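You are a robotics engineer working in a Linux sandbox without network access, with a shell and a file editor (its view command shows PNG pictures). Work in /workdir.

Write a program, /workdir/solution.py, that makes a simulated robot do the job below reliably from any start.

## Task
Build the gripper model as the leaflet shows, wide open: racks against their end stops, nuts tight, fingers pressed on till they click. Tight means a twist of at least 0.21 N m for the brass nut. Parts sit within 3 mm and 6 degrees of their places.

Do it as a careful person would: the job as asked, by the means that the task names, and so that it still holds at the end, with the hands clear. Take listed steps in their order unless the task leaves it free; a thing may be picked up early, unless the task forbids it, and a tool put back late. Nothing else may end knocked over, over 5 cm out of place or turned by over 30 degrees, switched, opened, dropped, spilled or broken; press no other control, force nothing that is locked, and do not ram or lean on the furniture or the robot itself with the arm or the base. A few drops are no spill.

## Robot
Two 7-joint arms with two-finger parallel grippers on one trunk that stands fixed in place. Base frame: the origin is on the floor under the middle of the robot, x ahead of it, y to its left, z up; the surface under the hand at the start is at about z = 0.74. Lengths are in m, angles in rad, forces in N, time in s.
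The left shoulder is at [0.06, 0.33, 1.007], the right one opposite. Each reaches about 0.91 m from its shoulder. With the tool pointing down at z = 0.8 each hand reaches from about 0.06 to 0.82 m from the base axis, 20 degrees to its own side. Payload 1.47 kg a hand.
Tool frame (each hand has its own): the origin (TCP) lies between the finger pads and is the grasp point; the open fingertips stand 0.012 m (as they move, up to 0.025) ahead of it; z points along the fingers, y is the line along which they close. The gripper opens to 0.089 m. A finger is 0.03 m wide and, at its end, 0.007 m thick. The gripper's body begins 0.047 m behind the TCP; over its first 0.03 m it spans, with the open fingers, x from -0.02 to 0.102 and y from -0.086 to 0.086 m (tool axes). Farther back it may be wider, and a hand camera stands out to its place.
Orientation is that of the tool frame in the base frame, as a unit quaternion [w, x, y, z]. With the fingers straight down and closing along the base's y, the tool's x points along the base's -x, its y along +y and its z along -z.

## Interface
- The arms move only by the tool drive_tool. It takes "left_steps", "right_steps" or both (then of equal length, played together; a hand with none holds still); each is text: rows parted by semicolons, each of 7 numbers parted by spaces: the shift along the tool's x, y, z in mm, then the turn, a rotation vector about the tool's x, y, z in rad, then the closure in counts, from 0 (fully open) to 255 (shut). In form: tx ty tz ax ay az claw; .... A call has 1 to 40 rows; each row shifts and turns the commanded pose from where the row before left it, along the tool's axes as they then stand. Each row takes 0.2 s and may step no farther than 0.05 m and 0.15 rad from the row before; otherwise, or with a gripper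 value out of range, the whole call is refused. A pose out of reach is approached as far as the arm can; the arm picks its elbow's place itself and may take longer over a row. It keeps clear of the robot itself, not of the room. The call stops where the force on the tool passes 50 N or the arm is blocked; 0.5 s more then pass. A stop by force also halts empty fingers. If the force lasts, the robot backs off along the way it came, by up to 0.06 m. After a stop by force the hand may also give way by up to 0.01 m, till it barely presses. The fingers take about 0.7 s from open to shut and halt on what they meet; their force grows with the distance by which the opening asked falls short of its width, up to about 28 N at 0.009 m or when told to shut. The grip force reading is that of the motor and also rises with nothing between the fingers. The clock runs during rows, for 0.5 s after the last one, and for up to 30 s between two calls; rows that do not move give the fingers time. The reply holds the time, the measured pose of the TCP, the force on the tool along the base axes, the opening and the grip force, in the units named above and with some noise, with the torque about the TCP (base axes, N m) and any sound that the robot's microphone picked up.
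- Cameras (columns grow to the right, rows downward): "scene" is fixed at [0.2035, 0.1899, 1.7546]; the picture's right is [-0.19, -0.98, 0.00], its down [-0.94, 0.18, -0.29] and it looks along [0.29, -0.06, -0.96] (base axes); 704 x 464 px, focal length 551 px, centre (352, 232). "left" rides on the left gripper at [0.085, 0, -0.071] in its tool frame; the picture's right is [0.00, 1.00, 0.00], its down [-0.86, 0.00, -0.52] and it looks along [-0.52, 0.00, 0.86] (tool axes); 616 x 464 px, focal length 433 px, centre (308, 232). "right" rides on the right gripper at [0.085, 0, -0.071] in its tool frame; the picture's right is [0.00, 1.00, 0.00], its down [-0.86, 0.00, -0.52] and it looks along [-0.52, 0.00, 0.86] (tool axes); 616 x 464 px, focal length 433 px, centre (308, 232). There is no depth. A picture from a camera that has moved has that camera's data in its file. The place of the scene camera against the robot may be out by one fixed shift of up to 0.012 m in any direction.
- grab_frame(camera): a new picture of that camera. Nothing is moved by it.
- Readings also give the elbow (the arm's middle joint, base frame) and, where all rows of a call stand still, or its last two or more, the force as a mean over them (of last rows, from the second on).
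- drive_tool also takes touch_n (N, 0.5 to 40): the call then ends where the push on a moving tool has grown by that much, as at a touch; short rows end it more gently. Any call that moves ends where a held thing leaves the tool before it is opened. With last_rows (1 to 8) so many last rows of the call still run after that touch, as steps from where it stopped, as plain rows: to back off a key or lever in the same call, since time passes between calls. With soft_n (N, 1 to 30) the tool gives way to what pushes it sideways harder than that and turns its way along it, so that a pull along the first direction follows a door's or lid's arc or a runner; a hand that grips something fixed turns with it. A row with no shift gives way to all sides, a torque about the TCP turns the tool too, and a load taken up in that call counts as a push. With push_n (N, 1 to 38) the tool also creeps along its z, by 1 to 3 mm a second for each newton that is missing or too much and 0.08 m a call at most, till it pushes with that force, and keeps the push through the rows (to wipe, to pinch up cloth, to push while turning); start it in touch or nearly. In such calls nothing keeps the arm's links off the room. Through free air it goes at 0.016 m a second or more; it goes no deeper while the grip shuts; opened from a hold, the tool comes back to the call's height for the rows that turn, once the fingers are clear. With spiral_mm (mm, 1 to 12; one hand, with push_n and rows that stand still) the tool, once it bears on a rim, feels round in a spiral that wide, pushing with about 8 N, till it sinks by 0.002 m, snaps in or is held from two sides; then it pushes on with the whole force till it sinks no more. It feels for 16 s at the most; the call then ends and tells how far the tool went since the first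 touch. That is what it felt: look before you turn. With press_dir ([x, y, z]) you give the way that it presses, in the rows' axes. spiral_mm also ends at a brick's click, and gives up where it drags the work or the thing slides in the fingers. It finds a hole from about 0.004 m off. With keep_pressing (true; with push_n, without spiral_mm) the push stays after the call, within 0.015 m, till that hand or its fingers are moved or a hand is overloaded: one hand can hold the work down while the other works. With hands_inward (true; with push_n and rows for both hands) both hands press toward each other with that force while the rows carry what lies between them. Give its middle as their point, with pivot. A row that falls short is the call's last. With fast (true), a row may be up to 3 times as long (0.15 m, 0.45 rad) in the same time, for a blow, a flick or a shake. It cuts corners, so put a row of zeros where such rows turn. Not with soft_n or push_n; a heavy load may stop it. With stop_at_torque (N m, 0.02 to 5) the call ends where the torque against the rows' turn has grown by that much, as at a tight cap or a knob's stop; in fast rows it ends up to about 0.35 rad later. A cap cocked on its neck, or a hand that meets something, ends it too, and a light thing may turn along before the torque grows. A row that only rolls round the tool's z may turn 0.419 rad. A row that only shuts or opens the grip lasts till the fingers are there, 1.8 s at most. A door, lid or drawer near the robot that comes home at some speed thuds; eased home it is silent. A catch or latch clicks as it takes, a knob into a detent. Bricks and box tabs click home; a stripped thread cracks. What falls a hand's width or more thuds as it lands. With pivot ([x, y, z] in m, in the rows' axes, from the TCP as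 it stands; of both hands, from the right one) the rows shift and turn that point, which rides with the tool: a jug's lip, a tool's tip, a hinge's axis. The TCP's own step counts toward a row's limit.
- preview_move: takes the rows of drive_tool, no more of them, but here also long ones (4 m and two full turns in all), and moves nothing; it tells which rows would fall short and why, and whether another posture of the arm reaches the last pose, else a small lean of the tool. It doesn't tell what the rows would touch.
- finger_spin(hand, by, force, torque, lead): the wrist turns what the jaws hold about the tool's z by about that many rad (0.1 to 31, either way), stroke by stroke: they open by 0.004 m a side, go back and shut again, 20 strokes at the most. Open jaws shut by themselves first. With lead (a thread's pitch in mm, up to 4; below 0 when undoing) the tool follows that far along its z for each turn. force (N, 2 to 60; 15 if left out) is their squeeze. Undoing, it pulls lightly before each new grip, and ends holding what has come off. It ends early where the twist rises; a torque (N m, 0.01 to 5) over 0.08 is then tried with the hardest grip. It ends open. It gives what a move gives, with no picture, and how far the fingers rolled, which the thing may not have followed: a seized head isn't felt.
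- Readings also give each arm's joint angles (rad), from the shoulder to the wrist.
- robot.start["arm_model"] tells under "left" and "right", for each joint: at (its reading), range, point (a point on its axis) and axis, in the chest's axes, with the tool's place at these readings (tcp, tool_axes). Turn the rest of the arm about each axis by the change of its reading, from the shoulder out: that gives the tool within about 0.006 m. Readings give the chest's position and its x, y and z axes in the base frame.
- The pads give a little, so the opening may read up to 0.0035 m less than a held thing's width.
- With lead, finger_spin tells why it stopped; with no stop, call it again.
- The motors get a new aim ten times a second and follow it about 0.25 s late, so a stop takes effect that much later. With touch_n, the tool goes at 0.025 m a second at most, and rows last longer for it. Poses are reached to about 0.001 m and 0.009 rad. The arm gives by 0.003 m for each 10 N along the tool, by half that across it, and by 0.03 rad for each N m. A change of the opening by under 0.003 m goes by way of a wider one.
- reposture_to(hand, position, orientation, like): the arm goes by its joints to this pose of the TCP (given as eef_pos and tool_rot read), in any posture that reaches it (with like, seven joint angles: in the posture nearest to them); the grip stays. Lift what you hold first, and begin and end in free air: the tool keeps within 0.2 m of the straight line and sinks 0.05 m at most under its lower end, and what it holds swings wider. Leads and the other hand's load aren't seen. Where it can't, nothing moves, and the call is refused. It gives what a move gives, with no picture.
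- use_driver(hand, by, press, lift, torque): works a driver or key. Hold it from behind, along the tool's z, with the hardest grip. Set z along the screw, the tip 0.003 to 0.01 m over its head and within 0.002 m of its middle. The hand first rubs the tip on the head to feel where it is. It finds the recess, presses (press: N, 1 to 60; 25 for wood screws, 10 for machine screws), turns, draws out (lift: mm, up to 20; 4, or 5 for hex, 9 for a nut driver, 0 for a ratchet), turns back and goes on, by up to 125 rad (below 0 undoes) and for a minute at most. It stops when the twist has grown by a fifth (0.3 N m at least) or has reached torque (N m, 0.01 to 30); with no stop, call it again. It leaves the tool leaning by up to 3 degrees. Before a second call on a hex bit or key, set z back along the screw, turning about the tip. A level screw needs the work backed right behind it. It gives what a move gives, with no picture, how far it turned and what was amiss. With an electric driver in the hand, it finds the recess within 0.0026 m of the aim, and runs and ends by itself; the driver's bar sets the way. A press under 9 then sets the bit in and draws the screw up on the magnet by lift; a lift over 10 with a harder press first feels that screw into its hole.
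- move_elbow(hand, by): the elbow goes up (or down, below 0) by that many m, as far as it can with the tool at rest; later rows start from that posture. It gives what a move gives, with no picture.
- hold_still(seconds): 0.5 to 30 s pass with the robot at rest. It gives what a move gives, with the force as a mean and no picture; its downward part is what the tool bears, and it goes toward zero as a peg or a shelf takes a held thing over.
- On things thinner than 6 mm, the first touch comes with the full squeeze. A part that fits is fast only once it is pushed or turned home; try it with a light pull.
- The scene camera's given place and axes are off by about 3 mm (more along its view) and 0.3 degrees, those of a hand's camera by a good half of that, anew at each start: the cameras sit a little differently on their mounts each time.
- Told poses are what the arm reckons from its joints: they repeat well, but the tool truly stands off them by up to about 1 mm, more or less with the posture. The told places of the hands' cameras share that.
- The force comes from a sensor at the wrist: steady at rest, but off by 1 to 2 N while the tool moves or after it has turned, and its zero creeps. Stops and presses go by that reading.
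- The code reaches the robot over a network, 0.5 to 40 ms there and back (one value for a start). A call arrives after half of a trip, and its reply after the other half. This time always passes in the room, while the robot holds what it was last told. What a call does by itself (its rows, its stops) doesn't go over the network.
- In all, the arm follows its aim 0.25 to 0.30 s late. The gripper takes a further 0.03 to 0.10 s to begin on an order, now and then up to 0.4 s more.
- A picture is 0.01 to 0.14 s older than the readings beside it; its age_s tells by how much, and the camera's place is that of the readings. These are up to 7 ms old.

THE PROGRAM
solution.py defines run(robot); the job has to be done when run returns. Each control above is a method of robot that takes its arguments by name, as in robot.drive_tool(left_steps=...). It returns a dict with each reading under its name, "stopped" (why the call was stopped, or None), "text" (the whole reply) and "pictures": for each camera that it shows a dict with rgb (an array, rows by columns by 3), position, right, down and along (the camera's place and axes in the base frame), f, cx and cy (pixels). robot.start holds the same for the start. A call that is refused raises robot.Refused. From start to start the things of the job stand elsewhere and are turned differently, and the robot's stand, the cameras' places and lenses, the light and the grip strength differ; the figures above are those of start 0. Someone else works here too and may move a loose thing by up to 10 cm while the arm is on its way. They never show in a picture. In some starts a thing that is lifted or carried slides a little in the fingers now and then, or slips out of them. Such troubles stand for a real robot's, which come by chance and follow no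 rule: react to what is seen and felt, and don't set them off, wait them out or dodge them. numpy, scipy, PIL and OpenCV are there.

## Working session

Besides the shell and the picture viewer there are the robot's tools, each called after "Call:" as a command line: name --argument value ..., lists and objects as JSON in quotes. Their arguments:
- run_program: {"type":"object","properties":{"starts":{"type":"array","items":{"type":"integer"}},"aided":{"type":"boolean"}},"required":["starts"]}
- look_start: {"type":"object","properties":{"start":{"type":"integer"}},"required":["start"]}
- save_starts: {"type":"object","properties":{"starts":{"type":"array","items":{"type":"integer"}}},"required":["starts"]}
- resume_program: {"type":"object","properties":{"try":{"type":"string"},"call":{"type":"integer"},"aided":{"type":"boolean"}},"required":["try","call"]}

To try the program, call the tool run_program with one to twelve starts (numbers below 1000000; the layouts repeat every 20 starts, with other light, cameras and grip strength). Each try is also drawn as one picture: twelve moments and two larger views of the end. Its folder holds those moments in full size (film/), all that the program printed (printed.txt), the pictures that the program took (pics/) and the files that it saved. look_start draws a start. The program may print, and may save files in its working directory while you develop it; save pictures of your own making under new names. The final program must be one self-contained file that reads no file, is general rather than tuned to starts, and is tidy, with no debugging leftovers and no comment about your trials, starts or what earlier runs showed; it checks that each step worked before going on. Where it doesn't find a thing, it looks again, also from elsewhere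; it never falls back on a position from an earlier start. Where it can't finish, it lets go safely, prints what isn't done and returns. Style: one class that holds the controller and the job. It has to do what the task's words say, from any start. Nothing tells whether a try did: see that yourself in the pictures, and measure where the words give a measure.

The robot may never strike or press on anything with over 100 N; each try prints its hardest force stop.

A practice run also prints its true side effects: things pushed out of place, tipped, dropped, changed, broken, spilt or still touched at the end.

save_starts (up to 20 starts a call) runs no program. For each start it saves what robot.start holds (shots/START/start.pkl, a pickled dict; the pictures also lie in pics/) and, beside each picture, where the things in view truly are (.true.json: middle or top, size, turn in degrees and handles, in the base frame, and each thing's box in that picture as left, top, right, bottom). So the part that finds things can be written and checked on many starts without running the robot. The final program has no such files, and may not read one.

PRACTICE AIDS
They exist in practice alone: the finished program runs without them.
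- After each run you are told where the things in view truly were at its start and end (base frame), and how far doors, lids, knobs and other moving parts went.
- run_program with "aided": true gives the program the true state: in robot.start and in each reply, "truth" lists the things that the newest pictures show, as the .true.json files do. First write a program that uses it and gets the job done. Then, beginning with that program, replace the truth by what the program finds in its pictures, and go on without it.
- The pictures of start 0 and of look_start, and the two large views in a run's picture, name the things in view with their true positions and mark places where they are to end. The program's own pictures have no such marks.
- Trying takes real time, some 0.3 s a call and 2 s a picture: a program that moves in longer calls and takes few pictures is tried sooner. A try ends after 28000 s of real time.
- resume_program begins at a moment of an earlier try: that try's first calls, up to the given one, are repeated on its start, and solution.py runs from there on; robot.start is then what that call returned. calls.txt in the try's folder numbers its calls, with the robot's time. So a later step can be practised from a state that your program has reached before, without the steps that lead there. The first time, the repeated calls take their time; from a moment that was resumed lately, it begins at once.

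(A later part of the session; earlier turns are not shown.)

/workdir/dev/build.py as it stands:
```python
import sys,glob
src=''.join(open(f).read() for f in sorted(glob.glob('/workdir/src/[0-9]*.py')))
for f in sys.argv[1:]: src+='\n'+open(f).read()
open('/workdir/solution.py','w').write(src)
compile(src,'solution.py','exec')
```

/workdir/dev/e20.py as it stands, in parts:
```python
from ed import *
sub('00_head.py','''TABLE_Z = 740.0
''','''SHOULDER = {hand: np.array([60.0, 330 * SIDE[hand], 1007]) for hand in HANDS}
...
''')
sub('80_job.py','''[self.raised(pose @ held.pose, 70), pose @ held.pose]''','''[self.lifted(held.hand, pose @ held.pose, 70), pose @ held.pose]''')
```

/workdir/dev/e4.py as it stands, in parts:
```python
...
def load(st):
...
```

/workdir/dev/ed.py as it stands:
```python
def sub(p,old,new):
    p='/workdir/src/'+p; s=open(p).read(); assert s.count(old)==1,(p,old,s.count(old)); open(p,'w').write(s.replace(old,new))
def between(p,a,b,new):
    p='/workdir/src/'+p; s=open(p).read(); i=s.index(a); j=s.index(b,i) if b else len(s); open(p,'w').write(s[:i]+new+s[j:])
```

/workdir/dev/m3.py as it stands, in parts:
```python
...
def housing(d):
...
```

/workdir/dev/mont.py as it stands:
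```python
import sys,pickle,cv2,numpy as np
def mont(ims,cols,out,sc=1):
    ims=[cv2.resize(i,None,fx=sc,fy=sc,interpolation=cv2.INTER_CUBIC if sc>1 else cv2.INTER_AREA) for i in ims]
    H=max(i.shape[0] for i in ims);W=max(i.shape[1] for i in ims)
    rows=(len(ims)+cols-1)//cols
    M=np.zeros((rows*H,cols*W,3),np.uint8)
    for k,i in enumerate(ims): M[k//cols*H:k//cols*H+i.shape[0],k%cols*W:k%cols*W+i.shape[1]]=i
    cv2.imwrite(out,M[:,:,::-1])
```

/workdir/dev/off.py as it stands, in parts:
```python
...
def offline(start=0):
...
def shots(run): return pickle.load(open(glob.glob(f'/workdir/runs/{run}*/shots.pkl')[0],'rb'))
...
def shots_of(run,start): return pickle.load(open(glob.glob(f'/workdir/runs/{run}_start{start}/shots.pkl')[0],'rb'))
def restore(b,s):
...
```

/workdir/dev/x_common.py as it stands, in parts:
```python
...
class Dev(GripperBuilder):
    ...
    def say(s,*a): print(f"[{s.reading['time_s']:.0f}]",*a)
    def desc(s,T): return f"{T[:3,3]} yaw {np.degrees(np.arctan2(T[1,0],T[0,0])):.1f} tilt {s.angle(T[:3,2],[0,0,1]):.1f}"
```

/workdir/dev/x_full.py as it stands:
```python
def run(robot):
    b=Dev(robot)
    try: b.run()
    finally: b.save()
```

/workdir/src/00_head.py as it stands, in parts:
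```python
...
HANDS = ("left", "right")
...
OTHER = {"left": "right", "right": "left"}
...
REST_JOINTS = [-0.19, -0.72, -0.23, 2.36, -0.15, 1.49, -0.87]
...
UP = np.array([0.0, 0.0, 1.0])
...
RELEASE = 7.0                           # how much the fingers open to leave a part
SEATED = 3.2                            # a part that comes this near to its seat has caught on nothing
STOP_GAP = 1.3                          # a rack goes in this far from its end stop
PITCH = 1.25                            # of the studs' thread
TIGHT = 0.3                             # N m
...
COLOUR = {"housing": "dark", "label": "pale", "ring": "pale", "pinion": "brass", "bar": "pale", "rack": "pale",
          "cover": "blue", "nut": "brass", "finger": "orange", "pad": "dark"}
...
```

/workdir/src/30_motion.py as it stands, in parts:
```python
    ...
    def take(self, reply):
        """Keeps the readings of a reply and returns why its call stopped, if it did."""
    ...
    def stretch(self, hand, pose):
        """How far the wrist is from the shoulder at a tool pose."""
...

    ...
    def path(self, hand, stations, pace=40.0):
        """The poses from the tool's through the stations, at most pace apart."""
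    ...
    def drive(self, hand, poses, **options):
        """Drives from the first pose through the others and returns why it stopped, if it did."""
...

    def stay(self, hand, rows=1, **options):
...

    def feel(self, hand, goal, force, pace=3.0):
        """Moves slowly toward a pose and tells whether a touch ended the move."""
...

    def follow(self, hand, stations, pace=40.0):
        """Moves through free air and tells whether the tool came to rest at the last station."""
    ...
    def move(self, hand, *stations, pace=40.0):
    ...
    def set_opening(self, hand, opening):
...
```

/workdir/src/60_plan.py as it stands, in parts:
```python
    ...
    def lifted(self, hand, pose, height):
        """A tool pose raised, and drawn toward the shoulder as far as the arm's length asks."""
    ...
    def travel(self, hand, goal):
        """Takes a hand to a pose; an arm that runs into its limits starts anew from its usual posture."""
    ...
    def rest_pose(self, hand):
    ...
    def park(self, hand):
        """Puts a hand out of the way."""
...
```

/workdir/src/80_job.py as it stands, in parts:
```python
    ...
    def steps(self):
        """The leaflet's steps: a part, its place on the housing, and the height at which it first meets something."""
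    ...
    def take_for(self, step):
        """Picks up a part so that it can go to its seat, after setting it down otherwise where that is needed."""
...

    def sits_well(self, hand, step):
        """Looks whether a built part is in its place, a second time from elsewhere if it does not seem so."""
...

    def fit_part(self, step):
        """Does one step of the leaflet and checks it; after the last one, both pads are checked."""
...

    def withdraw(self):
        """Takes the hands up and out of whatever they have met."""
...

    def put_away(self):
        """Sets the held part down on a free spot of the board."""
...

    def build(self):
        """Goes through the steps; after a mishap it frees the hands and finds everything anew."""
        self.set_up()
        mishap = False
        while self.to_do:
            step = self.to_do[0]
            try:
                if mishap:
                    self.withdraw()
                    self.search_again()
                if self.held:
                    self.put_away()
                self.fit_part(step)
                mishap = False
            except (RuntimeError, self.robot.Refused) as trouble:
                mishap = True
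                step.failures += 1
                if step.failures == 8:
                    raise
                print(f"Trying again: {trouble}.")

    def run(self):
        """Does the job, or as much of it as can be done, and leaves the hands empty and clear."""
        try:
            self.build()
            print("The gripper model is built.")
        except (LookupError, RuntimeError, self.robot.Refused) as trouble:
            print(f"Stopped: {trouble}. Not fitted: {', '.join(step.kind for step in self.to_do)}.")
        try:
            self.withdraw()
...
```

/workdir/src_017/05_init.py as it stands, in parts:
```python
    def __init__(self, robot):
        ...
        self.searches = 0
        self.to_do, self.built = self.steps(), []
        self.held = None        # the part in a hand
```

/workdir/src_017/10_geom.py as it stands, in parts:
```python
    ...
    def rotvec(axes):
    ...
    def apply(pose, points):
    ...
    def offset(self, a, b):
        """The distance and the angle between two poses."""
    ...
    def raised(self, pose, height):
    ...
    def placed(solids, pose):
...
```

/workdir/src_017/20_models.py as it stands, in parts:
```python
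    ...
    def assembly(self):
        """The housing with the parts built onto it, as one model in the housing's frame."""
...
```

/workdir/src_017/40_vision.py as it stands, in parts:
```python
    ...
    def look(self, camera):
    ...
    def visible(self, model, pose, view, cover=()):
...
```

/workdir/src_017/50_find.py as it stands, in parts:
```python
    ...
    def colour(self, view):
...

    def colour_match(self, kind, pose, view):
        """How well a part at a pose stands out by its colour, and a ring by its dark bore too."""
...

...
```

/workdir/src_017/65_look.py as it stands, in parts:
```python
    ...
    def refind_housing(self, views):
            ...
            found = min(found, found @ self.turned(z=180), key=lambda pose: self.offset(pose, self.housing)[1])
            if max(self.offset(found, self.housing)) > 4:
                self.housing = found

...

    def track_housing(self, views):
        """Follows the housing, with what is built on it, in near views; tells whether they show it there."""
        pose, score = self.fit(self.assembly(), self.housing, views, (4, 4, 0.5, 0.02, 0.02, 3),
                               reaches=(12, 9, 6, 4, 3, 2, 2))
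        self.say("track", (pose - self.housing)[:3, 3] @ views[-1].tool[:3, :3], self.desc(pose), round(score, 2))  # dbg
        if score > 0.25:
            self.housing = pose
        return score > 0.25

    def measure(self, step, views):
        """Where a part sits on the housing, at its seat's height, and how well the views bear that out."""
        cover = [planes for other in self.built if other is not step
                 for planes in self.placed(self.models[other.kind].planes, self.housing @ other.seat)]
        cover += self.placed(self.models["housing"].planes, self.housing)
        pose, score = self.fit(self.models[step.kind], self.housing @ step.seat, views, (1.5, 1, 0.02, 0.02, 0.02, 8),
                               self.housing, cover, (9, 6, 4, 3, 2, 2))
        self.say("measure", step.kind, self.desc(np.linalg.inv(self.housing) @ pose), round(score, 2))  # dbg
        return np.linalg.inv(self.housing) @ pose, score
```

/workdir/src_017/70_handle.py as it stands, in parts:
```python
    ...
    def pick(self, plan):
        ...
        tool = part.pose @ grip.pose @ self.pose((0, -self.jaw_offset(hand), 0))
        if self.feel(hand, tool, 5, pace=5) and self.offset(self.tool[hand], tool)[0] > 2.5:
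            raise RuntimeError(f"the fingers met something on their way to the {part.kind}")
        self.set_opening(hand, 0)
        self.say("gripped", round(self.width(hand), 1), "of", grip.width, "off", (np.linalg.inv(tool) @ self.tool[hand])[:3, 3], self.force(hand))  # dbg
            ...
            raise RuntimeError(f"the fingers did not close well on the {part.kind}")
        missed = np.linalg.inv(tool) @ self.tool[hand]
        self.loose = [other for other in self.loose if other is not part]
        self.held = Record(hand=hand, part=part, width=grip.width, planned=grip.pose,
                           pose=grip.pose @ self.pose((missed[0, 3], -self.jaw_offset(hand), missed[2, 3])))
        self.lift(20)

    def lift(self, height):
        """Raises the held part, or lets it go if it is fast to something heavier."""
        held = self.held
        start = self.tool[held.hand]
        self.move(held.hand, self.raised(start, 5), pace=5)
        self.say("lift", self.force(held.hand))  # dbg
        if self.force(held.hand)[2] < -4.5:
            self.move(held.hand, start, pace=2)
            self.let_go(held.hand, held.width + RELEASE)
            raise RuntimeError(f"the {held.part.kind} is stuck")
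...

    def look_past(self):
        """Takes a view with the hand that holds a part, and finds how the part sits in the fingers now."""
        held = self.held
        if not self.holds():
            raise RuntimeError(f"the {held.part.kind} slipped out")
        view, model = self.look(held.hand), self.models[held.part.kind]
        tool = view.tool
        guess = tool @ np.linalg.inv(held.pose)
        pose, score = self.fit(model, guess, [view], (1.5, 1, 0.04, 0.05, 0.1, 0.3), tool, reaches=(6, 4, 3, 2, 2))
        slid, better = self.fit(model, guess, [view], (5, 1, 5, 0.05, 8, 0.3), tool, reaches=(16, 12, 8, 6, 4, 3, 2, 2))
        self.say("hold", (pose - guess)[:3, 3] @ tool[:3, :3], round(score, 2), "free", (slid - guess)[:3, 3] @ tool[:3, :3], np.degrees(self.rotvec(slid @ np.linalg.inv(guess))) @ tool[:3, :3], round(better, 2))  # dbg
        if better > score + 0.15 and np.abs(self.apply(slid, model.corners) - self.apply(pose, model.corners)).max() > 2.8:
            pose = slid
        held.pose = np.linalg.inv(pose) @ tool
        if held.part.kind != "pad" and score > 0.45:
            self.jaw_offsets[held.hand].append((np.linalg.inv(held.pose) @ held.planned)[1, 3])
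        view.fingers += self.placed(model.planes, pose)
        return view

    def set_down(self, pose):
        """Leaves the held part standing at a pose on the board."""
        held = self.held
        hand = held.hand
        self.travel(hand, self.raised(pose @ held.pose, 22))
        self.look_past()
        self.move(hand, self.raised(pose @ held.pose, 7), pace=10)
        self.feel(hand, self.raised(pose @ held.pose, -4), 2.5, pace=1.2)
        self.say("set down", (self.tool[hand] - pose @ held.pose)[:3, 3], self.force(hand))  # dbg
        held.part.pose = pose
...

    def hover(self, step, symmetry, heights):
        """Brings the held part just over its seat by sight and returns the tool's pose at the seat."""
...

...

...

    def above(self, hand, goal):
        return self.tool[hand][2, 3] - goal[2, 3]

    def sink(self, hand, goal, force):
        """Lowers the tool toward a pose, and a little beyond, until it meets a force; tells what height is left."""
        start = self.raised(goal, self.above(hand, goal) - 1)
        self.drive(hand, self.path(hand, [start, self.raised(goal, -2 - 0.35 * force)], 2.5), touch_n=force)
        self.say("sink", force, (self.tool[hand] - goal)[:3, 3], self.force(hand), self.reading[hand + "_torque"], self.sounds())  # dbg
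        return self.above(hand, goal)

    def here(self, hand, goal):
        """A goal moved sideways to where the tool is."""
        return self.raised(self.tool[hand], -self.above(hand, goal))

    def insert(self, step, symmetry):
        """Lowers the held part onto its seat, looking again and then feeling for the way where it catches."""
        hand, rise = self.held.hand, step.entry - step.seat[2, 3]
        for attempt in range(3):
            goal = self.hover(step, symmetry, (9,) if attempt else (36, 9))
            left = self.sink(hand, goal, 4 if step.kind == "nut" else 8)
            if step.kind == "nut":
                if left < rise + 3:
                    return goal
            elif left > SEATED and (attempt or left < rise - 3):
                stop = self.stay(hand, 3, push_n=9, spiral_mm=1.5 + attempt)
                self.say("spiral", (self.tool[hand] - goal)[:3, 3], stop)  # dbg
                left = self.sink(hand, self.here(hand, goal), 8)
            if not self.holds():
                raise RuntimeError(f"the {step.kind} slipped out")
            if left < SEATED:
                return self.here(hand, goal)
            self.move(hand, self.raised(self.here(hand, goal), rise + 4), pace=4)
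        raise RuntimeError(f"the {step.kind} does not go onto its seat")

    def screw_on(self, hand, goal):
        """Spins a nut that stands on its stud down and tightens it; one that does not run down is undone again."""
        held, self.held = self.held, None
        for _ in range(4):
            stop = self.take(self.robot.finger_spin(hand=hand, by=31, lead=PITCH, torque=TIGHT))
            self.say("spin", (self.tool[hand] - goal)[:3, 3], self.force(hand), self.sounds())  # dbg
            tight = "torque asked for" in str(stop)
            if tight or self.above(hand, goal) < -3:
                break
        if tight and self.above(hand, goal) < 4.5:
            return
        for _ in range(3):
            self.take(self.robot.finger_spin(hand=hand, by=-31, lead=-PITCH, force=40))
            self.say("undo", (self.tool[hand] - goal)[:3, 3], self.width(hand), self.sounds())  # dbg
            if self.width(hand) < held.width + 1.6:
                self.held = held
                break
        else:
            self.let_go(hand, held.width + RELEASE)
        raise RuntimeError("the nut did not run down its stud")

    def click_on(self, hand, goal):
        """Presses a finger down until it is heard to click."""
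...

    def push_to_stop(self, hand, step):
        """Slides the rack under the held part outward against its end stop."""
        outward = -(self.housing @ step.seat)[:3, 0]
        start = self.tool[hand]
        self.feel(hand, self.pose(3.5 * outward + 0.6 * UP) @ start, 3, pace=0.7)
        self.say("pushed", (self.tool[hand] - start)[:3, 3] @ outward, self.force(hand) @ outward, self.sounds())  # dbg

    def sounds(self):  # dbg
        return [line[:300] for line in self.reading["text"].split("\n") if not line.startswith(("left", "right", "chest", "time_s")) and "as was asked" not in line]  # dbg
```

```bash
cd /workdir/dev && cat > e21.py <<'E'
from ed import *
sub('00_head.py','''PITCH = 1.25 ''','''SLIDING = ("rack", "finger", "pad")     # the parts that slide in the housing
PUSH = {"nut": 4, "pad": 18}            # N with which a part is put on, where it is not 8
AIMS = ((0, 0), (0, 0), (-1, 0), (1, 0), (0, 0.8), (0, -0.8))     # tool offsets for a part that catches
PITCH = 1.25 ''')
# pick
sub('70_handle.py','''        if self.feel(hand, tool, 5, pace=5) and self.offset(self.tool[hand], tool)[0] > 2.5:
            raise RuntimeError(f"the fingers met something on their way to the {part.kind}")
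''','''        self.reach_down(hand, tool, part.kind)
''')
sub('70_handle.py','''        missed = np.linalg.inv(tool) @ self.tool[hand]
        self.loose = [other for other in self.loose if other is not part]
        self.held = Record(hand=hand, part=part, width=grip.width, planned=grip.pose,
                           pose=grip.pose @ self.pose((missed[0, 3], -self.jaw_offset(hand), missed[2, 3])))
        self.lift(20)
''','''        missed = np.linalg.inv(tool) @ self.tool[hand]
        taken = grip.pose @ self.pose((missed[0, 3], -self.jaw_offset(hand), missed[2, 3]))
        self.loose = [other for other in self.loose if other is not part]
        self.held = Record(hand=hand, part=part, width=grip.width, planned=grip.pose, taken=taken, pose=taken)
        self.lift(20)

    def reach_down(self, hand, tool, kind):
        """Brings the open fingers round a part, feeling a second time where they seem to meet something."""
        for force in (5, 7):
            if not self.feel(hand, tool, force, pace=5) or self.offset(self.tool[hand], tool)[0] < 2.5:
                return
            self.say("met", (np.linalg.inv(tool) @ self.tool[hand])[:3, 3], self.force(hand), self.reading[hand + "_torque"], self.sounds())  # dbg
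            self.move(hand, self.tool[hand] @ self.pose((0, 0, -4)), pace=4)
        raise RuntimeError(f"the fingers met something on their way to the {kind}")
''')
between('70_handle.py','    def look_past(','    def set_down(','''    def look_past(self):
        """Takes a view with the hand that holds a part, and finds how the part sits in the fingers now."""
        held = self.held
        if not self.holds():
            raise RuntimeError(f"the {held.part.kind} slipped out")
        view, model = self.look(held.hand), self.models[held.part.kind]
        tool = view.tool
        guess = tool @ np.linalg.inv(held.taken)
        pose, score = self.fit(model, guess, [view], (1.5, 1, 0.7, 0.05, 0.1, 0.3), tool, reaches=(6, 4, 3, 2, 2))
        slid, better = self.fit(model, guess, [view], (5, 1, 5, 0.05, 8, 0.3), tool, reaches=(16, 12, 8, 6, 4, 3, 2, 2))
        self.say("hold", (pose - guess)[:3, 3] @ tool[:3, :3], round(score, 2), "free", (slid - guess)[:3, 3] @ tool[:3, :3], np.degrees(self.rotvec(slid @ np.linalg.inv(guess))) @ tool[:3, :3], round(better, 2))  # dbg
        held.pose = held.taken
        if better > max(score + 0.1, 0.3) and self.moved(model, slid, guess) > 2.5:
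            held.pose = held.taken = np.linalg.inv(slid) @ tool
        elif score > 0.35 and self.moved(model, pose, guess) > 2.2:
            held.pose = held.taken = np.linalg.inv(pose) @ tool
        elif score > 0.35 and held.part.kind != "pad":
            shift = (pose - guess)[:3, 3] @ tool[:3, :3]
            held.pose = np.linalg.inv(self.pose(tool[:3, :3] @ (shift * (-0.35, 0, -0.35))) @ pose) @ tool
            self.jaw_offsets[held.hand].append((np.linalg.inv(held.pose) @ held.planned)[1, 3])
        view.fingers += self.placed(model.planes, tool @ np.linalg.inv(held.pose))
        return view

    def moved(self, model, pose, other):
        """How far a part's corners lie apart in two poses, at the most."""
        return np.linalg.norm(self.apply(pose, model.corners) - self.apply(other, model.corners), axis=1).max()

''')
between('70_handle.py','    def hover(','    def above(','''    def hover(self, step, symmetry, heights, aim):
        """Brings the held part just over its seat by sight and returns the tool's pose at the seat."""
        held, views = self.held, []
        hand, rise = held.hand, step.entry - step.seat[2, 3]

        def over(height):
            return self.housing @ self.raised(step.seat @ symmetry, rise + height) @ held.pose @ self.pose((*aim, 0))

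        for height in heights:
            if height > 20:
                self.travel(hand, over(height))
            else:
                self.move(hand, over(height), pace=15)
            views.append(self.look_past())
            if not self.track_housing(views):
                raise RuntimeError("the housing is not where it was")
            self.follow_carrier(step, views)
        self.move(hand, over(3), pace=3)
        self.say("hover", (self.tool[hand] - over(3))[:3, 3])  # dbg
        return over(-rise)

''')
between('70_handle.py','    def sink(','    def here(','''    def sink(self, hand, goal, force):
        """Lowers the tool toward a pose, and a little beyond, until it meets a force; tells what height is left."""
        start = self.raised(goal, self.above(hand, goal) - 1)
        self.drive(hand, self.path(hand, [start, self.raised(goal, -2 - 0.35 * force)], 2.5), touch_n=force)
        self.say("sink", force, (self.tool[hand] - goal)[:3, 3], self.force(hand), self.reading[hand + "_torque"], self.sounds())  # dbg
        for _ in range(3):
            if self.force(hand)[2] > 2.5:
                self.drive(hand, [np.eye(4), self.pose((0, 0, -0.3 * self.force(hand)[2]))])
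                self.say("eased", (self.tool[hand] - goal)[:3, 3], self.force(hand))  # dbg
        return self.above(hand, goal)

''')
between('70_handle.py','    def insert(','    def click_on(','''    def insert(self, step, symmetry):
        """Lowers the held part onto its seat, looking again and then feeling for the way where it catches."""
        hand, rise, force = self.held.hand, step.entry - step.seat[2, 3], PUSH.get(step.kind, 8)
        for attempt, aim in enumerate(AIMS if step.kind in PUSH else AIMS[:4]):
            goal = self.hover(step, symmetry, (9,) if attempt else (36, 9), aim)
            left = self.sink(hand, goal, force)
            if left > SEATED and step.kind not in PUSH and (attempt or left < rise - 3):
                stop = self.stay(hand, 3, push_n=9, spiral_mm=min(1.5 + attempt, 3.5))
                self.say("spiral", (self.tool[hand] - goal)[:3, 3], stop)  # dbg
                left = self.sink(hand, self.here(hand, goal), force)
            if not self.holds():
                raise RuntimeError(f"the {step.kind} slipped out")
            if left < rise + 3 and self.bites(hand) if step.kind == "nut" else left < SEATED:
                return self.here(hand, goal)
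            self.move(hand, self.raised(self.here(hand, goal), max(rise, left) + 4), pace=4)
        raise RuntimeError(f"the {step.kind} does not go onto its seat")

    def bites(self, hand):
        """Turns a nut a little on its stud and tells by a light pull whether it has caught the thread."""
        start = self.tool[hand]
        self.drive(hand, self.path(hand, [start @ self.turned(z=50)]), push_n=3)
        turned = self.tool[hand]
        self.feel(hand, self.raised(turned, 9), 5, pace=1)
        self.say("bite", (turned - start)[:3, 3], (self.tool[hand] - turned)[:3, 3], self.force(hand), self.sounds())  # dbg
        if self.above(hand, turned) > 3.5:
            self.move(hand, self.raised(start, self.above(hand, start)))
            return False
        self.feel(hand, self.raised(turned, -2), 1.5, pace=1)
        self.say("bitten", (self.tool[hand] - turned)[:3, 3], self.force(hand), self.sounds())  # dbg
        return True

    def screw_on(self, hand, goal):
        """Spins a nut down its stud and tightens it; one that does not run down is undone again."""
        held, self.held = self.held, None
        rolled = 0
        for _ in range(4):
            stop = str(self.take(self.robot.finger_spin(hand=hand, by=31, lead=PITCH, torque=TIGHT)))
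            rolled += self.reading["fingers rolled"]
            self.say("spin", (self.tool[hand] - goal)[:3, 3], self.force(hand), self.sounds())  # dbg
            if "torque asked for" in stop or "nothing" in stop or self.above(hand, goal) < -3:
                break
        if "torque asked for" in stop and (rolled > 26 or self.above(hand, goal) < 3.5):
            return
        for _ in range(0 if "nothing" in stop else 4):
            self.take(self.robot.finger_spin(hand=hand, by=-31, lead=-PITCH, force=40))
            self.say("undo", (self.tool[hand] - goal)[:3, 3], self.width(hand), self.sounds())  # dbg
            if self.width(hand) < held.width + 1.6:
                self.held = held
                break
        else:
            self.let_go(hand, held.width + RELEASE)
        raise RuntimeError("the nut did not run down its stud")

''')
between('70_handle.py','    def push_to_stop(','    def sounds(','''    def push_to_stop(self, hand, step):
        """Slides the rack under the held part outward against its end stop."""
        outward = -(self.housing @ step.seat)[:3, 0]
        start = self.tool[hand]
        self.feel(hand, self.pose((max(self.slide(step), 0) + 4) * outward + 0.6 * UP) @ start, 3, pace=0.7)
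        self.say("pushed", round((self.tool[hand] - start)[:3, 3] @ outward, 1), round(self.force(hand) @ outward, 1), self.sounds())  # dbg

    def slide(self, step):
        """How far a sliding part sits inward of its place."""
        return (np.linalg.inv(step.place) @ step.seat)[0, 3] * (step.kind in SLIDING)

    def push_again(self, step):
        """Takes hold of a built part once more to push its rack against the end stop."""
        hand, width = step.held.hand, step.held.width
        tool = self.housing @ step.seat @ step.symmetry @ step.held.pose
        self.park(OTHER[hand])
        self.set_opening(hand, width + RELEASE + 3)
        self.travel(hand, self.raised(tool, 35))
        self.reach_down(hand, self.raised(tool, 1), step.kind)
        self.set_opening(hand, 0)
        self.push_to_stop(hand, step)
        self.let_go(hand, width + RELEASE)

''')
between('65_look.py','    def track_housing(',None,'''    def track_housing(self, views):
        """Follows the housing, with what is built on it, in near views; tells whether they show it there."""
        model, fits = self.assembly(), []
        for x, y in ((0, 0), (7, 0), (-7, 0), (0, 7), (0, -7)):
            fits.append(self.fit(model, self.housing @ self.pose((x, y, 0)), views, (4, 4, 0.5, 0.05, 0.05, 3),
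                                 reaches=(12, 9, 6, 4, 3, 2, 2)))
            if fits[0][1] > 0.4:
                break
        pose, score = max(fits, key=lambda fit: fit[1])
        self.say("track", (pose - self.housing)[:3, 3] @ views[-1].tool[:3, :3], self.desc(pose), round(score, 2), len(fits))  # dbg
        if score > 0.25:
            self.housing = pose
        return score > 0.25

    def measure(self, step, views, slides=(0,)):
        """Where a part sits on the housing, at its seat's height, and how well the views bear that out."""
        cover = [planes for other in self.built if other is not step and other.carrier is not step
                 for planes in self.placed(self.models[other.kind].planes, self.housing @ other.seat)]
        cover += self.placed(self.models["housing"].planes, self.housing)
        fits = [self.fit(self.models[step.kind], self.housing @ step.seat @ self.pose((slide, 0, 0)), views,
                         (1.5, 1, 0.02, 0.02, 0.02, 8), self.housing, cover, (9, 6, 4, 3, 2, 2)) for slide in slides]
        pose, score = max(fits, key=lambda fit: fit[1])
        self.say("measure", step.kind, self.desc(np.linalg.inv(self.housing) @ pose), np.round([f[1] for f in fits], 2))  # dbg
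        return np.linalg.inv(self.housing) @ pose, score

    def follow_carrier(self, step, views):
        """Moves the seat of a finger or a pad to where the views show the part that carries it."""
        if step.carrier:
            seat, score = self.measure(step.carrier, views, (0, -4, 4, 8))
            if score > 0.35:
                step.carrier.seat = seat
            step.seat = step.carrier.seat @ np.linalg.inv(step.carrier.place) @ step.place
''')
sub('65_look.py','''            if max(self.offset(found, self.housing)) > 4:
''','''            if max(self.offset(found, self.housing)) > 7:
''')
E
python3 e21.py; grep -n "fingers rolled" ../runs/017_start60/printed.txt | head -2
```

```text
173:[747] spin [-0.8   1.38  8.15] [ 0.5 -0.4  0.3] ['fingers rolled: 17.802', 'strokes: 7']
174:[806] spin [-1.4   1.38  5.55] [ 0.5 -0.3  0.3] ['fingers rolled: 15.708', 'strokes: 6']
```

```bash
cd /workdir/dev && cat > e22.py <<'E'
from ed import *
sub('65_look.py',' if other is not step and other.carrier is not step\n',' if other is not step\n')
between('80_job.py','    def sits_well(','    def withdraw(','''    def sits_well(self, step):
        """Looks whether a built part is on its seat, a second time from elsewhere if it does not seem so."""
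        hand = step.held.hand
        for again in (False, True):
            near = self.offset(self.tool[hand], self.housing)[0] < 150 and not again
            views = [self.look(hand)] if near else self.close_views(hand, (self.housing @ step.seat)[:3, 3], [])
            seen = views and self.track_housing(views)
            self.follow_carrier(step, views)
            seat, score = self.measure(step, views, (0, 4, 8) if step.kind == "rack" else (0,))
            astray = (np.linalg.inv(step.seat) @ seat)[:2, 3] * (step.kind != "rack", 1)
            if seen and score > 0.35 and np.linalg.norm(astray) < 2.4:
                step.seat = step.seat if step.kind == "pad" else seat
                return True
        return False

    def check(self, step):
        """Sees that a part sits on its seat with its rack at the end stop, and pushes that there again if not."""
        for most in (1.2, 1.5, 2.4):
            if not self.sits_well(step) and step.kind not in ("nut", "finger"):
                break
            self.say("slide", step.kind, round(self.slide(step), 1))  # dbg
            if self.slide(step) < most:
                return
            self.push_again(step)
        else:
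            raise RuntimeError("a rack does not stay at its end stop")
        self.built = [other for other in self.built if other is not step]
        self.to_do.insert(0, step)
        raise RuntimeError(f"the {step.kind} is not on its seat")

    def fit_part(self, step):
        """Does one step of the leaflet."""
        step.symmetry = self.take_for(step)
        step.held = self.held
        hand = self.held.hand
        self.clicked = False
        goal = self.insert(step)
        if step.kind == "nut":
            self.screw_on(hand, goal)
        if step.kind == "finger":
            self.click_on(hand, goal)
        if step.kind in SLIDING:
            self.push_to_stop(hand, step)
        self.built.append(self.to_do.pop(0))
        self.unchecked = [step] + ([] if self.to_do else [self.built[-2]])
        self.let_go(hand, step.held.width + RELEASE)

''')
between('80_job.py','    def build(','    def run(','''    def build(self):
        """Fits and checks part after part; after a mishap it frees the hands and finds everything anew."""
        self.set_up()
        mishap = False
        while self.unchecked or self.to_do:
            step = (self.unchecked + self.to_do)[0]
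            try:
                if mishap:
                    self.withdraw()
                    self.search_again()
                if self.held:
                    self.put_away()
                if self.unchecked:
                    self.check(step)
                    self.say("DONE", step.kind)  # dbg
                else:
                    self.fit_part(step)
                mishap = False
            except (RuntimeError, self.robot.Refused) as trouble:
                mishap = True
                step.failures += 1
                if step.failures == 8:
                    raise
                print(f"Trying again: {trouble}.")

''')
between('80_job.py','    def check(','    def fit_part(','''    def check(self, step):
        """Sees that a part sits on its seat with its rack at the end stop, and pushes that there again if not."""
        for most in (1.2, 1.5, 2.4):
            if not self.sits_well(step) and step.kind not in ("nut", "finger"):
                self.built, self.unchecked = [other for other in self.built if other is not step], []
                self.to_do.insert(0, step)
                raise RuntimeError(f"the {step.kind} is not on its seat")
            self.say("slide", step.kind, round(self.slide(step), 1))  # dbg
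            if self.slide(step) < most:
                del self.unchecked[0]
                return
            self.push_again(step)
        raise RuntimeError("a rack does not stay at its end stop")

''')
sub('05_init.py','''        self.to_do, self.built = self.steps(), []
''','''        self.to_do, self.built, self.unchecked = self.steps(), [], []
''')
sub('70_handle.py','def hover(self, step, symmetry, heights, aim):','def hover(self, step, heights, aim):')
sub('70_handle.py','self.raised(step.seat @ symmetry, rise + height) @ held.pose @ self.pose((*aim, 0))','self.raised(step.seat @ step.symmetry, rise + height) @ held.pose @ shift')
sub('70_handle.py','''        hand, rise = held.hand, step.entry - step.seat[2, 3]

        def over''','''        hand, rise, shift = held.hand, step.entry - step.seat[2, 3], self.pose((*aim, 0))

        def over''')
sub('70_handle.py','def insert(self, step, symmetry):','def insert(self, step):')
sub('70_handle.py','self.hover(step, symmetry, (9,)','self.hover(step, (9,)')
sub('80_job.py','''            print(f"Stopped: {trouble}. Not fitted: {', '.join(step.kind for step in self.to_do)}.")
''','''            undone = ", ".join(step.kind for step in self.unchecked + self.to_do)
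            print(f"Stopped: {trouble}. Not done: {undone}.")
''')
E
python3 e22.py; cat > p2.py <<'E'
from off import *
b=offline()
def prep(s):
    restore(b,s); st=b.steps()
    for k,d in enumerate(s['built']):
        st[k].seat=d['seat']
    b.built=st[:len(s['built'])]; return st
for run,start,lo,hi in (('017',61,1083,1093),('017',68,1090,1100),('017',67,850,910),('017',60,1790,1910),('017',78,1220,1335)):
    S=shots_of(run,start)
    for s in S:
        if lo<s['time']<hi and s['tag'].startswith('sits'):
            st=prep(s); v=view(b,s); b.reading['time_s']=s['time']
            b.track_housing([v])
            for step in b.built[11:]:
                b.follow_carrier(step,[v]); b.measure(step,[v])
            print()
S=shots_of('017',60)
for s in S:
    if 1101<s['time']<1103:
        prep(s); b.track_housing([view(b,s)])
E
python3 p2.py
```

```text
[1083] track [ 0.26 -0.15 -0.52] [484.98  49.48 798.89] yaw 100.0 tilt 0.1 0.46 1
[1083] measure finger [-38.5    0.94  26.04] yaw -0.1 tilt 0.0 [0.54 0.41 0.69 0.39]
[1083] measure pad [-23.25   0.82  60.05] yaw 0.7 tilt 0.0 [0.6]

[1087] track [0.06 0.07 0.01] [485.01  49.39 798.91] yaw 99.9 tilt 0.1 0.47 1
[1087] measure finger [-38.95   0.96  26.04] yaw -0.3 tilt 0.0 [0.64 0.43 0.77 0.41]
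[1087] measure pad [-23.83   0.96  60.04] yaw 0.5 tilt 0.0 [0.33]

[1092] track [0.9  0.52 0.47] [484.04  48.91 798.58] yaw 99.9 tilt 0.0 0.45 1
[1092] measure finger [-38.76   1.08  26.04] yaw -0.0 tilt 0.0 [0.53 0.47 0.67 0.69]
[1092] measure pad [-23.51   1.32  60.05] yaw -0.6 tilt 0.0 [0.35]

[1094] track [-0.36 -0.01  0.85] [475.42 150.06 797.29] yaw 89.5 tilt 0.0 0.47 1
[1094] measure finger [-41.15  -0.79  26.02] yaw -0.1 tilt 0.0 [0.75 0.39 0.67 0.25]
[1094] measure pad [-26.34  -0.63  60.03] yaw 1.6 tilt 0.0 [0.38]
[1094] measure finger [42.4  -0.96 26.04] yaw 179.7 tilt 0.1 [0.84 0.59 0.51 0.32]
[1094] measure pad [27.52 -0.94 60.06] yaw -179.4 tilt 0.1 [0.57]

[1094] track [ 0.05  0.05 -0.13] [475.49 150.   797.39] yaw 89.5 tilt 0.1 0.5 1
[1094] measure finger [-41.14  -0.82  26.02] yaw -0.1 tilt 0.0 [0.74 0.41 0.66 0.24]
[1094] measure pad [-26.36  -0.71  60.02] yaw 2.1 tilt 0.0 [0.39]
[1094] measure finger [42.39 -1.06 26.04] yaw 179.7 tilt 0.1 [0.84 0.6  0.5  0.35]
[1094] measure pad [27.54 -1.22 60.06] yaw -179.5 tilt 0.1 [0.62]

[857] track [-0.12  0.06 -0.14] [474.85 150.29 797.92] yaw 90.1 tilt 0.5 0.54 1
[857] measure finger [-41.78  -0.4   26.05] yaw -0.2 tilt 0.1 [0.84 0.61 0.52 0.32]
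[857] measure pad [-26.42  -0.56  60.07] yaw 0.3 tilt 0.1 [0.5]

[908] track [0.05 0.11 0.22] [474.8  150.34 797.92] yaw 90.2 tilt 0.2 0.56 1
[908] measure finger [-41.62  -0.12  26.05] yaw 0.0 tilt 0.1 [0.74 0.34 0.73 0.26]
[908] measure pad [-26.32   0.18  60.06] yaw -0.6 tilt 0.1 [0.45]
[908] measure finger [42.44  0.26 26.02] yaw 179.9 tilt 0.0 [0.83 0.66 0.53 0.33]
[908] measure pad [27.64  0.82 60.03] yaw 179.7 tilt 0.0 [0.64]

[908] track [-0.09  0.02 -0.16] [474.87 150.36 798.05] yaw 90.2 tilt 0.2 0.57 1
[908] measure finger [-41.59  -0.11  26.05] yaw 0.0 tilt 0.1 [0.73 0.35 0.72 0.27]
[908] measure pad [-26.29   0.19  60.06] yaw -0.5 tilt 0.1 [0.48]
[908] measure finger [42.49  0.31 26.02] yaw 179.9 tilt 0.0 [0.81 0.67 0.53 0.33]
[908] measure pad [27.7   0.84 60.03] yaw 179.6 tilt 0.0 [0.64]

[1791] track [-0.05 -0.03 -0.19] [394.26  53.65 796.79] yaw 3.7 tilt 1.0 0.56 1
[1791] measure finger [-42.75   0.82  26.05] yaw 0.2 tilt 0.1 [0.77 0.6  0.51 0.31]
[1791] measure pad [-27.93   1.    60.06] yaw -0.3 tilt 0.1 [0.63]

[1903] track [ 0.14 -0.26  0.34] [394.15  54.04 795.55] yaw 3.7 tilt 0.8 0.53 1
[1903] measure finger [-41.89   0.22  26.04] yaw -0.3 tilt 0.1 [0.69 0.32 0.69 0.29]
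[1903] measure pad [-27.34   0.13  60.06] yaw 1.2 tilt 0.1 [0.38]
[1903] measure finger [42.4  -0.41 26.05] yaw -179.5 tilt 0.0 [0.78 0.62 0.53 0.33]
[1903] measure pad [27.5  -0.32 60.05] yaw -179.2 tilt 0.0 [0.64]

[1903] track [-0.02  0.11 -0.09] [394.08  54.06 795.64] yaw 3.7 tilt 0.8 0.53 1
[1903] measure finger [-41.84   0.23  26.05] yaw -0.4 tilt 0.1 [0.7  0.31 0.7  0.23]
[1903] measure pad [-27.27   0.08  60.06] yaw 0.8 tilt 0.1 [0.38]
[1903] measure finger [42.45 -0.45 26.05] yaw -179.5 tilt 0.0 [0.78 0.63 0.53 0.33]
[1903] measure pad [27.59  0.2  60.05] yaw -179.3 tilt 0.0 [0.57]

[1225] track [ 0.09  0.1  -0.28] [482.87 -10.52 797.75] yaw 174.3 tilt 0.1 0.52 1
[1225] measure finger [-42.36  -0.09  26.01] yaw 0.4 tilt 0.0 [0.82 0.6  0.8  0.31]
[1225] measure pad [-27.77   0.45  60.02] yaw -0.4 tilt 0.0 [0.73]

[1329] track [-0.09  0.08 -0.16] [483.27 -11.26 797.62] yaw 174.4 tilt 0.1 0.56 1
[1329] measure finger [-42.29  -0.29  26.01] yaw 0.3 tilt 0.0 [0.75 0.4  0.34 0.21]
[1329] measure pad [-27.48  -0.29  60.02] yaw 0.7 tilt 0.0 [0.46]
[1329] measure finger [42.69 -1.   26.04] yaw -179.9 tilt 0.0 [0.81 0.73 0.49 0.33]
[1329] measure pad [28.02 -0.82 60.04] yaw 179.7 tilt 0.0 [0.63]

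[1329] track [ 0.02 -0.06 -0.05] [483.22 -11.23 797.65] yaw 174.4 tilt 0.1 0.58 1
[1329] measure finger [-42.31  -0.29  26.01] yaw 0.3 tilt 0.0 [0.74 0.41 0.35 0.21]
[1329] measure pad [-27.51  -0.24  60.02] yaw 1.2 tilt 0.0 [0.48]
[1329] measure finger [42.69 -0.94 26.04] yaw -180.0 tilt 0.0 [0.84 0.84 0.5  0.32]
[1329] measure pad [28.02 -1.09 60.04] yaw 179.8 tilt 0.0 [0.68]

[1329] track [-1.2   5.08  1.04] [395.07  53.97 796.96] yaw 3.6 tilt 0.3 0.54 5
```

```bash
cd /workdir/dev && cat > p3.py <<'E'
from off import *
import collections
b=offline(); b.say=lambda *a:None
def prep(s):
    restore(b,s); st=b.steps()
    for k,d in enumerate(s['built']): st[k].seat=d['seat']
    b.built=st[:len(s['built'])]; return st
R=collections.defaultdict(list)
for f in sorted(glob.glob('../runs/01[67]_start*/shots.pkl')):
    S=pickle.load(open(f,'rb'))
    for s in S:
        if not s['tag'].startswith(('sits','fit_part')): continue
        n=len(s['built']); st=prep(s); v=b.colour(view(b,s)); b.track_housing([v])
        for k in (n-1,n):
            if not 0<=k<13: continue
            step=st[k]; b.follow_carrier(step,[v])
            seat,sc=b.measure(step,[v],(0,4,8) if step.kind=='rack' else (0,))
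            m=b.models[step.kind]; T=b.housing@seat
            cover=[pl for o in b.built if o is not step for pl in b.placed(b.models[o.kind].planes,b.housing@o.seat)]
            sil=b.silhouette(v,m.solids,T).astype(bool)&~v.of_fingers.astype(bool)
            col=v.maps[COLOUR[step.kind]][sil].mean() if sil.any() else -1
            R[step.kind,k<n].append((sc,col,len(b.visible(m,T,v,cover))))
for k in sorted(R):
    A=np.array(R[k]); print(k,len(A),'edge',np.percentile(A[:,0],(0,10,50,90,100)),'col',np.percentile(A[:,1],(0,10,50,90,100)),'vis',A[:,2].min())
E
python3 p3.py
```

```text
('bar', False) 19 edge [0.02 0.02 0.3  0.89 0.91] col [0.01 0.02 0.1  0.81 0.82] vis 195.0
('bar', True) 18 edge [0.78 0.82 0.87 0.9  0.92] col [0.53 0.61 0.77 0.84 0.85] vis 193.0
('cover', False) 9 edge [0.18 0.18 0.19 0.77 0.81] col [0.  0.  0.  0.9 0.9] vis 195.0
('cover', True) 9 edge [0.6  0.71 0.76 0.86 0.87] col [0.62 0.66 0.88 0.91 0.91] vis 166.0
('finger', False) 18 edge [0.05 0.07 0.16 0.71 0.76] col [0.   0.   0.14 0.94 0.96] vis 62.0
('finger', True) 18 edge [0.49 0.6  0.66 0.7  0.74] col [0.85 0.88 0.92 0.95 0.96] vis 83.0
('nut', False) 18 edge [0.   0.01 0.05 0.76 0.78] col [-1.    0.    0.    0.81  0.84] vis 0.0
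('nut', True) 18 edge [0.51 0.59 0.72 0.76 0.77] col [0.16 0.36 0.76 0.81 0.85] vis 17.0
('pad', False) 20 edge [0.09 0.14 0.21 0.67 0.77] col [0.   0.01 0.05 0.89 0.92] vis 11.0
('pad', True) 19 edge [0.33 0.35 0.6  0.65 0.73] col [0.83 0.86 0.89 0.92 0.92] vis 72.0
('pinion', False) 10 edge [0.03 0.03 0.27 0.59 0.59] col [0.   0.   0.48 0.96 0.96] vis 377.0
('pinion', True) 10 edge [0.46 0.5  0.58 0.61 0.61] col [0.91 0.93 0.95 0.95 0.95] vis 371.0
('rack', False) 18 edge [0.02 0.04 0.14 0.69 0.78] col [0.   0.   0.18 0.78 0.83] vis 104.0
('rack', True) 18 edge [0.43 0.45 0.63 0.71 0.77] col [0.17 0.35 0.5  0.8  0.84] vis 195.0
('ring', False) 5 edge [0.63 0.64 0.67 0.76 0.79] col [0.17 0.19 0.24 0.26 0.27] vis 57.0
('ring', True) 10 edge [0.1  0.11 0.44 0.78 0.79] col [0.   0.   0.02 0.25 0.42] vis 56.0
```

```bash
cd /workdir/dev && cat > e23.py <<'E'
from ed import *
sub('80_job.py','''            astray = (np.linalg.inv(step.seat) @ seat)[:2, 3] * (step.kind != "rack", 1)
            if seen and''','''            astray = (np.linalg.inv(step.seat) @ seat)[:2, 3] * (step.kind != "rack", 1)
            if seen and step.kind == "pad":
                score = (score + self.filled("pad", self.housing @ seat, self.colour(views[0]))) / 2
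            if seen and''')
sub('50_find.py','''    def colour_match(''','''    def filled(self, kind, pose, view):
        """The share of a part's outline that shows its colour."""
        inside = (self.silhouette(view, self.models[kind].solids, pose) > 0) & (view.of_fingers == 0)
        return view.maps[COLOUR[kind]][inside].sum() / (inside.sum() + 1)

    def colour_match(''')
E
python3 e23.py; cd ..; cat > dev/x_t.py <<'E'
def run(robot):
    b=Dev(robot)
    for hand in HANDS:
        rest=b.rest_pose(hand)
        b.move(hand,rest)
        print(hand,b.reading[hand+'_joint angles'])
        x, y, z, w = Rotation.from_matrix(rest[:3, :3]).as_quat().tolist()
        for like in ([-2.143, 1.288, 2.423, 2.269, -0.75, 1.958, -0.108],REST_JOINTS):
            try:
                b.take(robot.reposture_to(hand=hand, position=(rest[:3, 3] / 1000).tolist(),orientation=[w, x, y, z], like=like))
                print(b.reading['time_s'],b.reading[hand+'_joint angles'],b.offset(rest,b.tool[hand]),b.reading[hand+'_elbow'],b.sounds())
            except robot.Refused as e: print('refused',e)
    b.drive('left',b.path('left',[b.pose((600,0,0))@b.tool['left']]))
    print(b.reading['text'],b.reading['stopped'])
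    print(b.offset(b.tool['left'],b.rest_pose('left')))
    t=b.tool['left']; b.stay('left'); print(b.offset(t,b.tool['left']))
    r=robot.finger_spin(hand='right',by=1); print(list(r))
E
python3 dev/build.py dev/x_common.py dev/x_t.py
```

```text
(no output)
```

Call:
run_program --starts '[67]' --aided true

```text
start 67: the program ran to its end; ended at 35 s after 9 calls; force stops 0; side effects: none; picture: runs/021_start67/film.png
truly, at the start (base frame, m): gripper housing middle [0.475, 0.15, 0.791], turned -90.0 degrees; thrust ring middle [0.32, 0.376, 0.744], turned -128.0 degrees; pinion middle [0.345, 0.167, 0.758], turned -138.0 degrees; cover plate middle [0.615, 0.068, 0.756], turned 3.0 degrees; guide bar middle [0.573, 0.457, 0.76], turned -4.0 degrees; gear rack middle [0.475, 0.479, 0.77], turned 98.0 degrees; finger pad middle [0.498, 0.031, 0.763], turned -152.0 degrees; guide bar middle [0.627, -0.132, 0.76], turned 83.0 degrees; gear rack middle [0.538, -0.06, 0.77], turned 87.0 degrees; finger pad middle [0.487, -0.21, 0.751], turned -17.0 degrees; gripper finger middle [0.454, 0.377, 0.777], turned -29.0 degrees; brass nut middle [0.337, -0.128, 0.75], turned -20.0 degrees; gripper finger middle [0.45, -0.139, 0.777], turned -26.0 degrees; gripper kit board middle [0.5, 0.15, 0.746], turned -90.0 degrees; gripper leaflet middle [0.792, 0.135, 0.873], turned -95.0 degrees; green t-shirt middle [0.69, -0.393, 0.765], its own corners (two of the hem, then the upper outer ends) [[0.728, -0.407, 0.742], [0.687, -0.358, 0.779], [0.668, -0.286, 0.758], [0.742, -0.498, 0.741]], the middle of its top edge [0.571, -0.34, 0.745], 23% lying open
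truly, at the end (base frame, m): gripper housing middle [0.475, 0.15, 0.791], turned -90.0 degrees; thrust ring middle [0.32, 0.376, 0.744], turned -128.0 degrees; pinion middle [0.345, 0.167, 0.758], turned -138.0 degrees; cover plate middle [0.615, 0.068, 0.756], turned 3.0 degrees; guide bar middle [0.573, 0.457, 0.76], turned -4.0 degrees; gear rack middle [0.475, 0.479, 0.77], turned 98.0 degrees; finger pad middle [0.498, 0.031, 0.763], turned -152.0 degrees; guide bar middle [0.627, -0.132, 0.76], turned 83.0 degrees; gear rack middle [0.538, -0.06, 0.77], turned 87.0 degrees; finger pad middle [0.487, -0.21, 0.751], turned -17.0 degrees; brass nut middle [0.351, 0.441, 0.759], turned 90.0 degrees; gripper finger middle [0.454, 0.377, 0.777], turned -29.0 degrees; brass nut middle [0.337, -0.128, 0.75], turned -20.0 degrees; gripper finger middle [0.45, -0.139, 0.777], turned -26.0 degrees; red plug middle [0.682, 0.527, 0.746], turned -4.0 degrees; white plug middle [0.717, 0.527, 0.746], turned -64.0 degrees
left [-0.164, -0.723, -0.253, 2.367, -0.162, 1.484, -0.862]
11.8 [-2.14, 1.306, 2.433, 2.279, -0.752, 1.969, -0.086] (np.float64(0.5385164807134372), np.float64(0.2725788163003371)) [-0.058, 0.578, 1.1218] []
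15.8 [-0.183, -0.723, -0.237, 2.37, -0.155, 1.478, -0.874] (np.float64(0.48989794855652535), np.float64(0.20675242073125502)) [-0.0951, 0.3138, 1.261] []
right [0.297, -0.855, -0.527, 2.347, -0.393, 1.574, -0.595]
25.0 [-2.14, 1.307, 2.435, 2.279, -0.75, 1.967, -0.091] (np.float64(0.5099019513593042), np.float64(0.20675242073125502)) [-0.0578, -0.5778, 1.1221] []
29.1 [-0.185, -0.719, -0.237, 2.367, -0.155, 1.48, -0.873] (np.float64(0.41231056256172166), np.float64(0.09287049362099882)) [-0.0941, -0.314, 1.2611] []
time_s: 32.0
left_eef_pos: [0.6967, 0.4706, 1.059]
left_tool_rot: [-0.001, 0.966, -0.26, 0.001]
left_wrist_force: [0.2, 0.4, 0.5]
left_torque: [-0.08, 0.05, 0.01]
left_width: 0.0887
left_grasp_force: 0.0
left_joint angles: [-0.171, 0.867, -0.166, 0.492, 0.129, 1.784, -0.777]
left_elbow: [0.312, 0.3819, 1.1568]
left hand out of reach, approached as far as the arm can: row 10 (row 10: the arm is stretched; short by 0.004 m and 0.0 rad)
right_eef_pos: [0.3, -0.4705, 1.06]
right_tool_rot: [0.0, 0.966, 0.257, 0.0]
right_wrist_force: [3.6, -1.1, -3.3]
right_torque: [0.13, 0.48, 0.01]
right_width: 0.0887
right_grasp_force: 0.1
right_joint angles: [-0.185, -0.719, -0.236, 2.367, -0.155, 1.48, -0.871]
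right_elbow: [-0.0941, -0.314, 1.2611]
left joints allow a turn about the tool's z of: [2.269, -3.84]
chest position: [0.0, -0.0002, 1.0072]
chest axes: [[1.0, 0.0, 0.0001], [0.0, 1.0, 0.0001], [-0.0001, -0.0001, 1.0]] None
(np.float64(396.7017141379653), np.float64(0.206752420731257))
(np.float64(0.41231056256203047), np.float64(4.770900378775013e-15))
['stopped', 'text', 'time_s', 'left_eef_pos', 'left_tool_rot', 'left_wrist_force', 'left_mean force', 'left_torque', 'left_width', 'left_grasp_force', 'left_joint angles', 'left_elbow', 'right_eef_pos', 'right_tool_rot', 'right_wrist_force', 'right_mean force', 'right_torque', 'right_width', 'right_grasp_force', 'right_joint angles', 'right_elbow', 'chest position', 'chest axes', 'fingers rolled', 'strokes', 'truth', 'pictures']
```

```bash
cd /workdir && python3 dev/build.py dev/x_common.py dev/x_full.py
```

```text
(no output)
```

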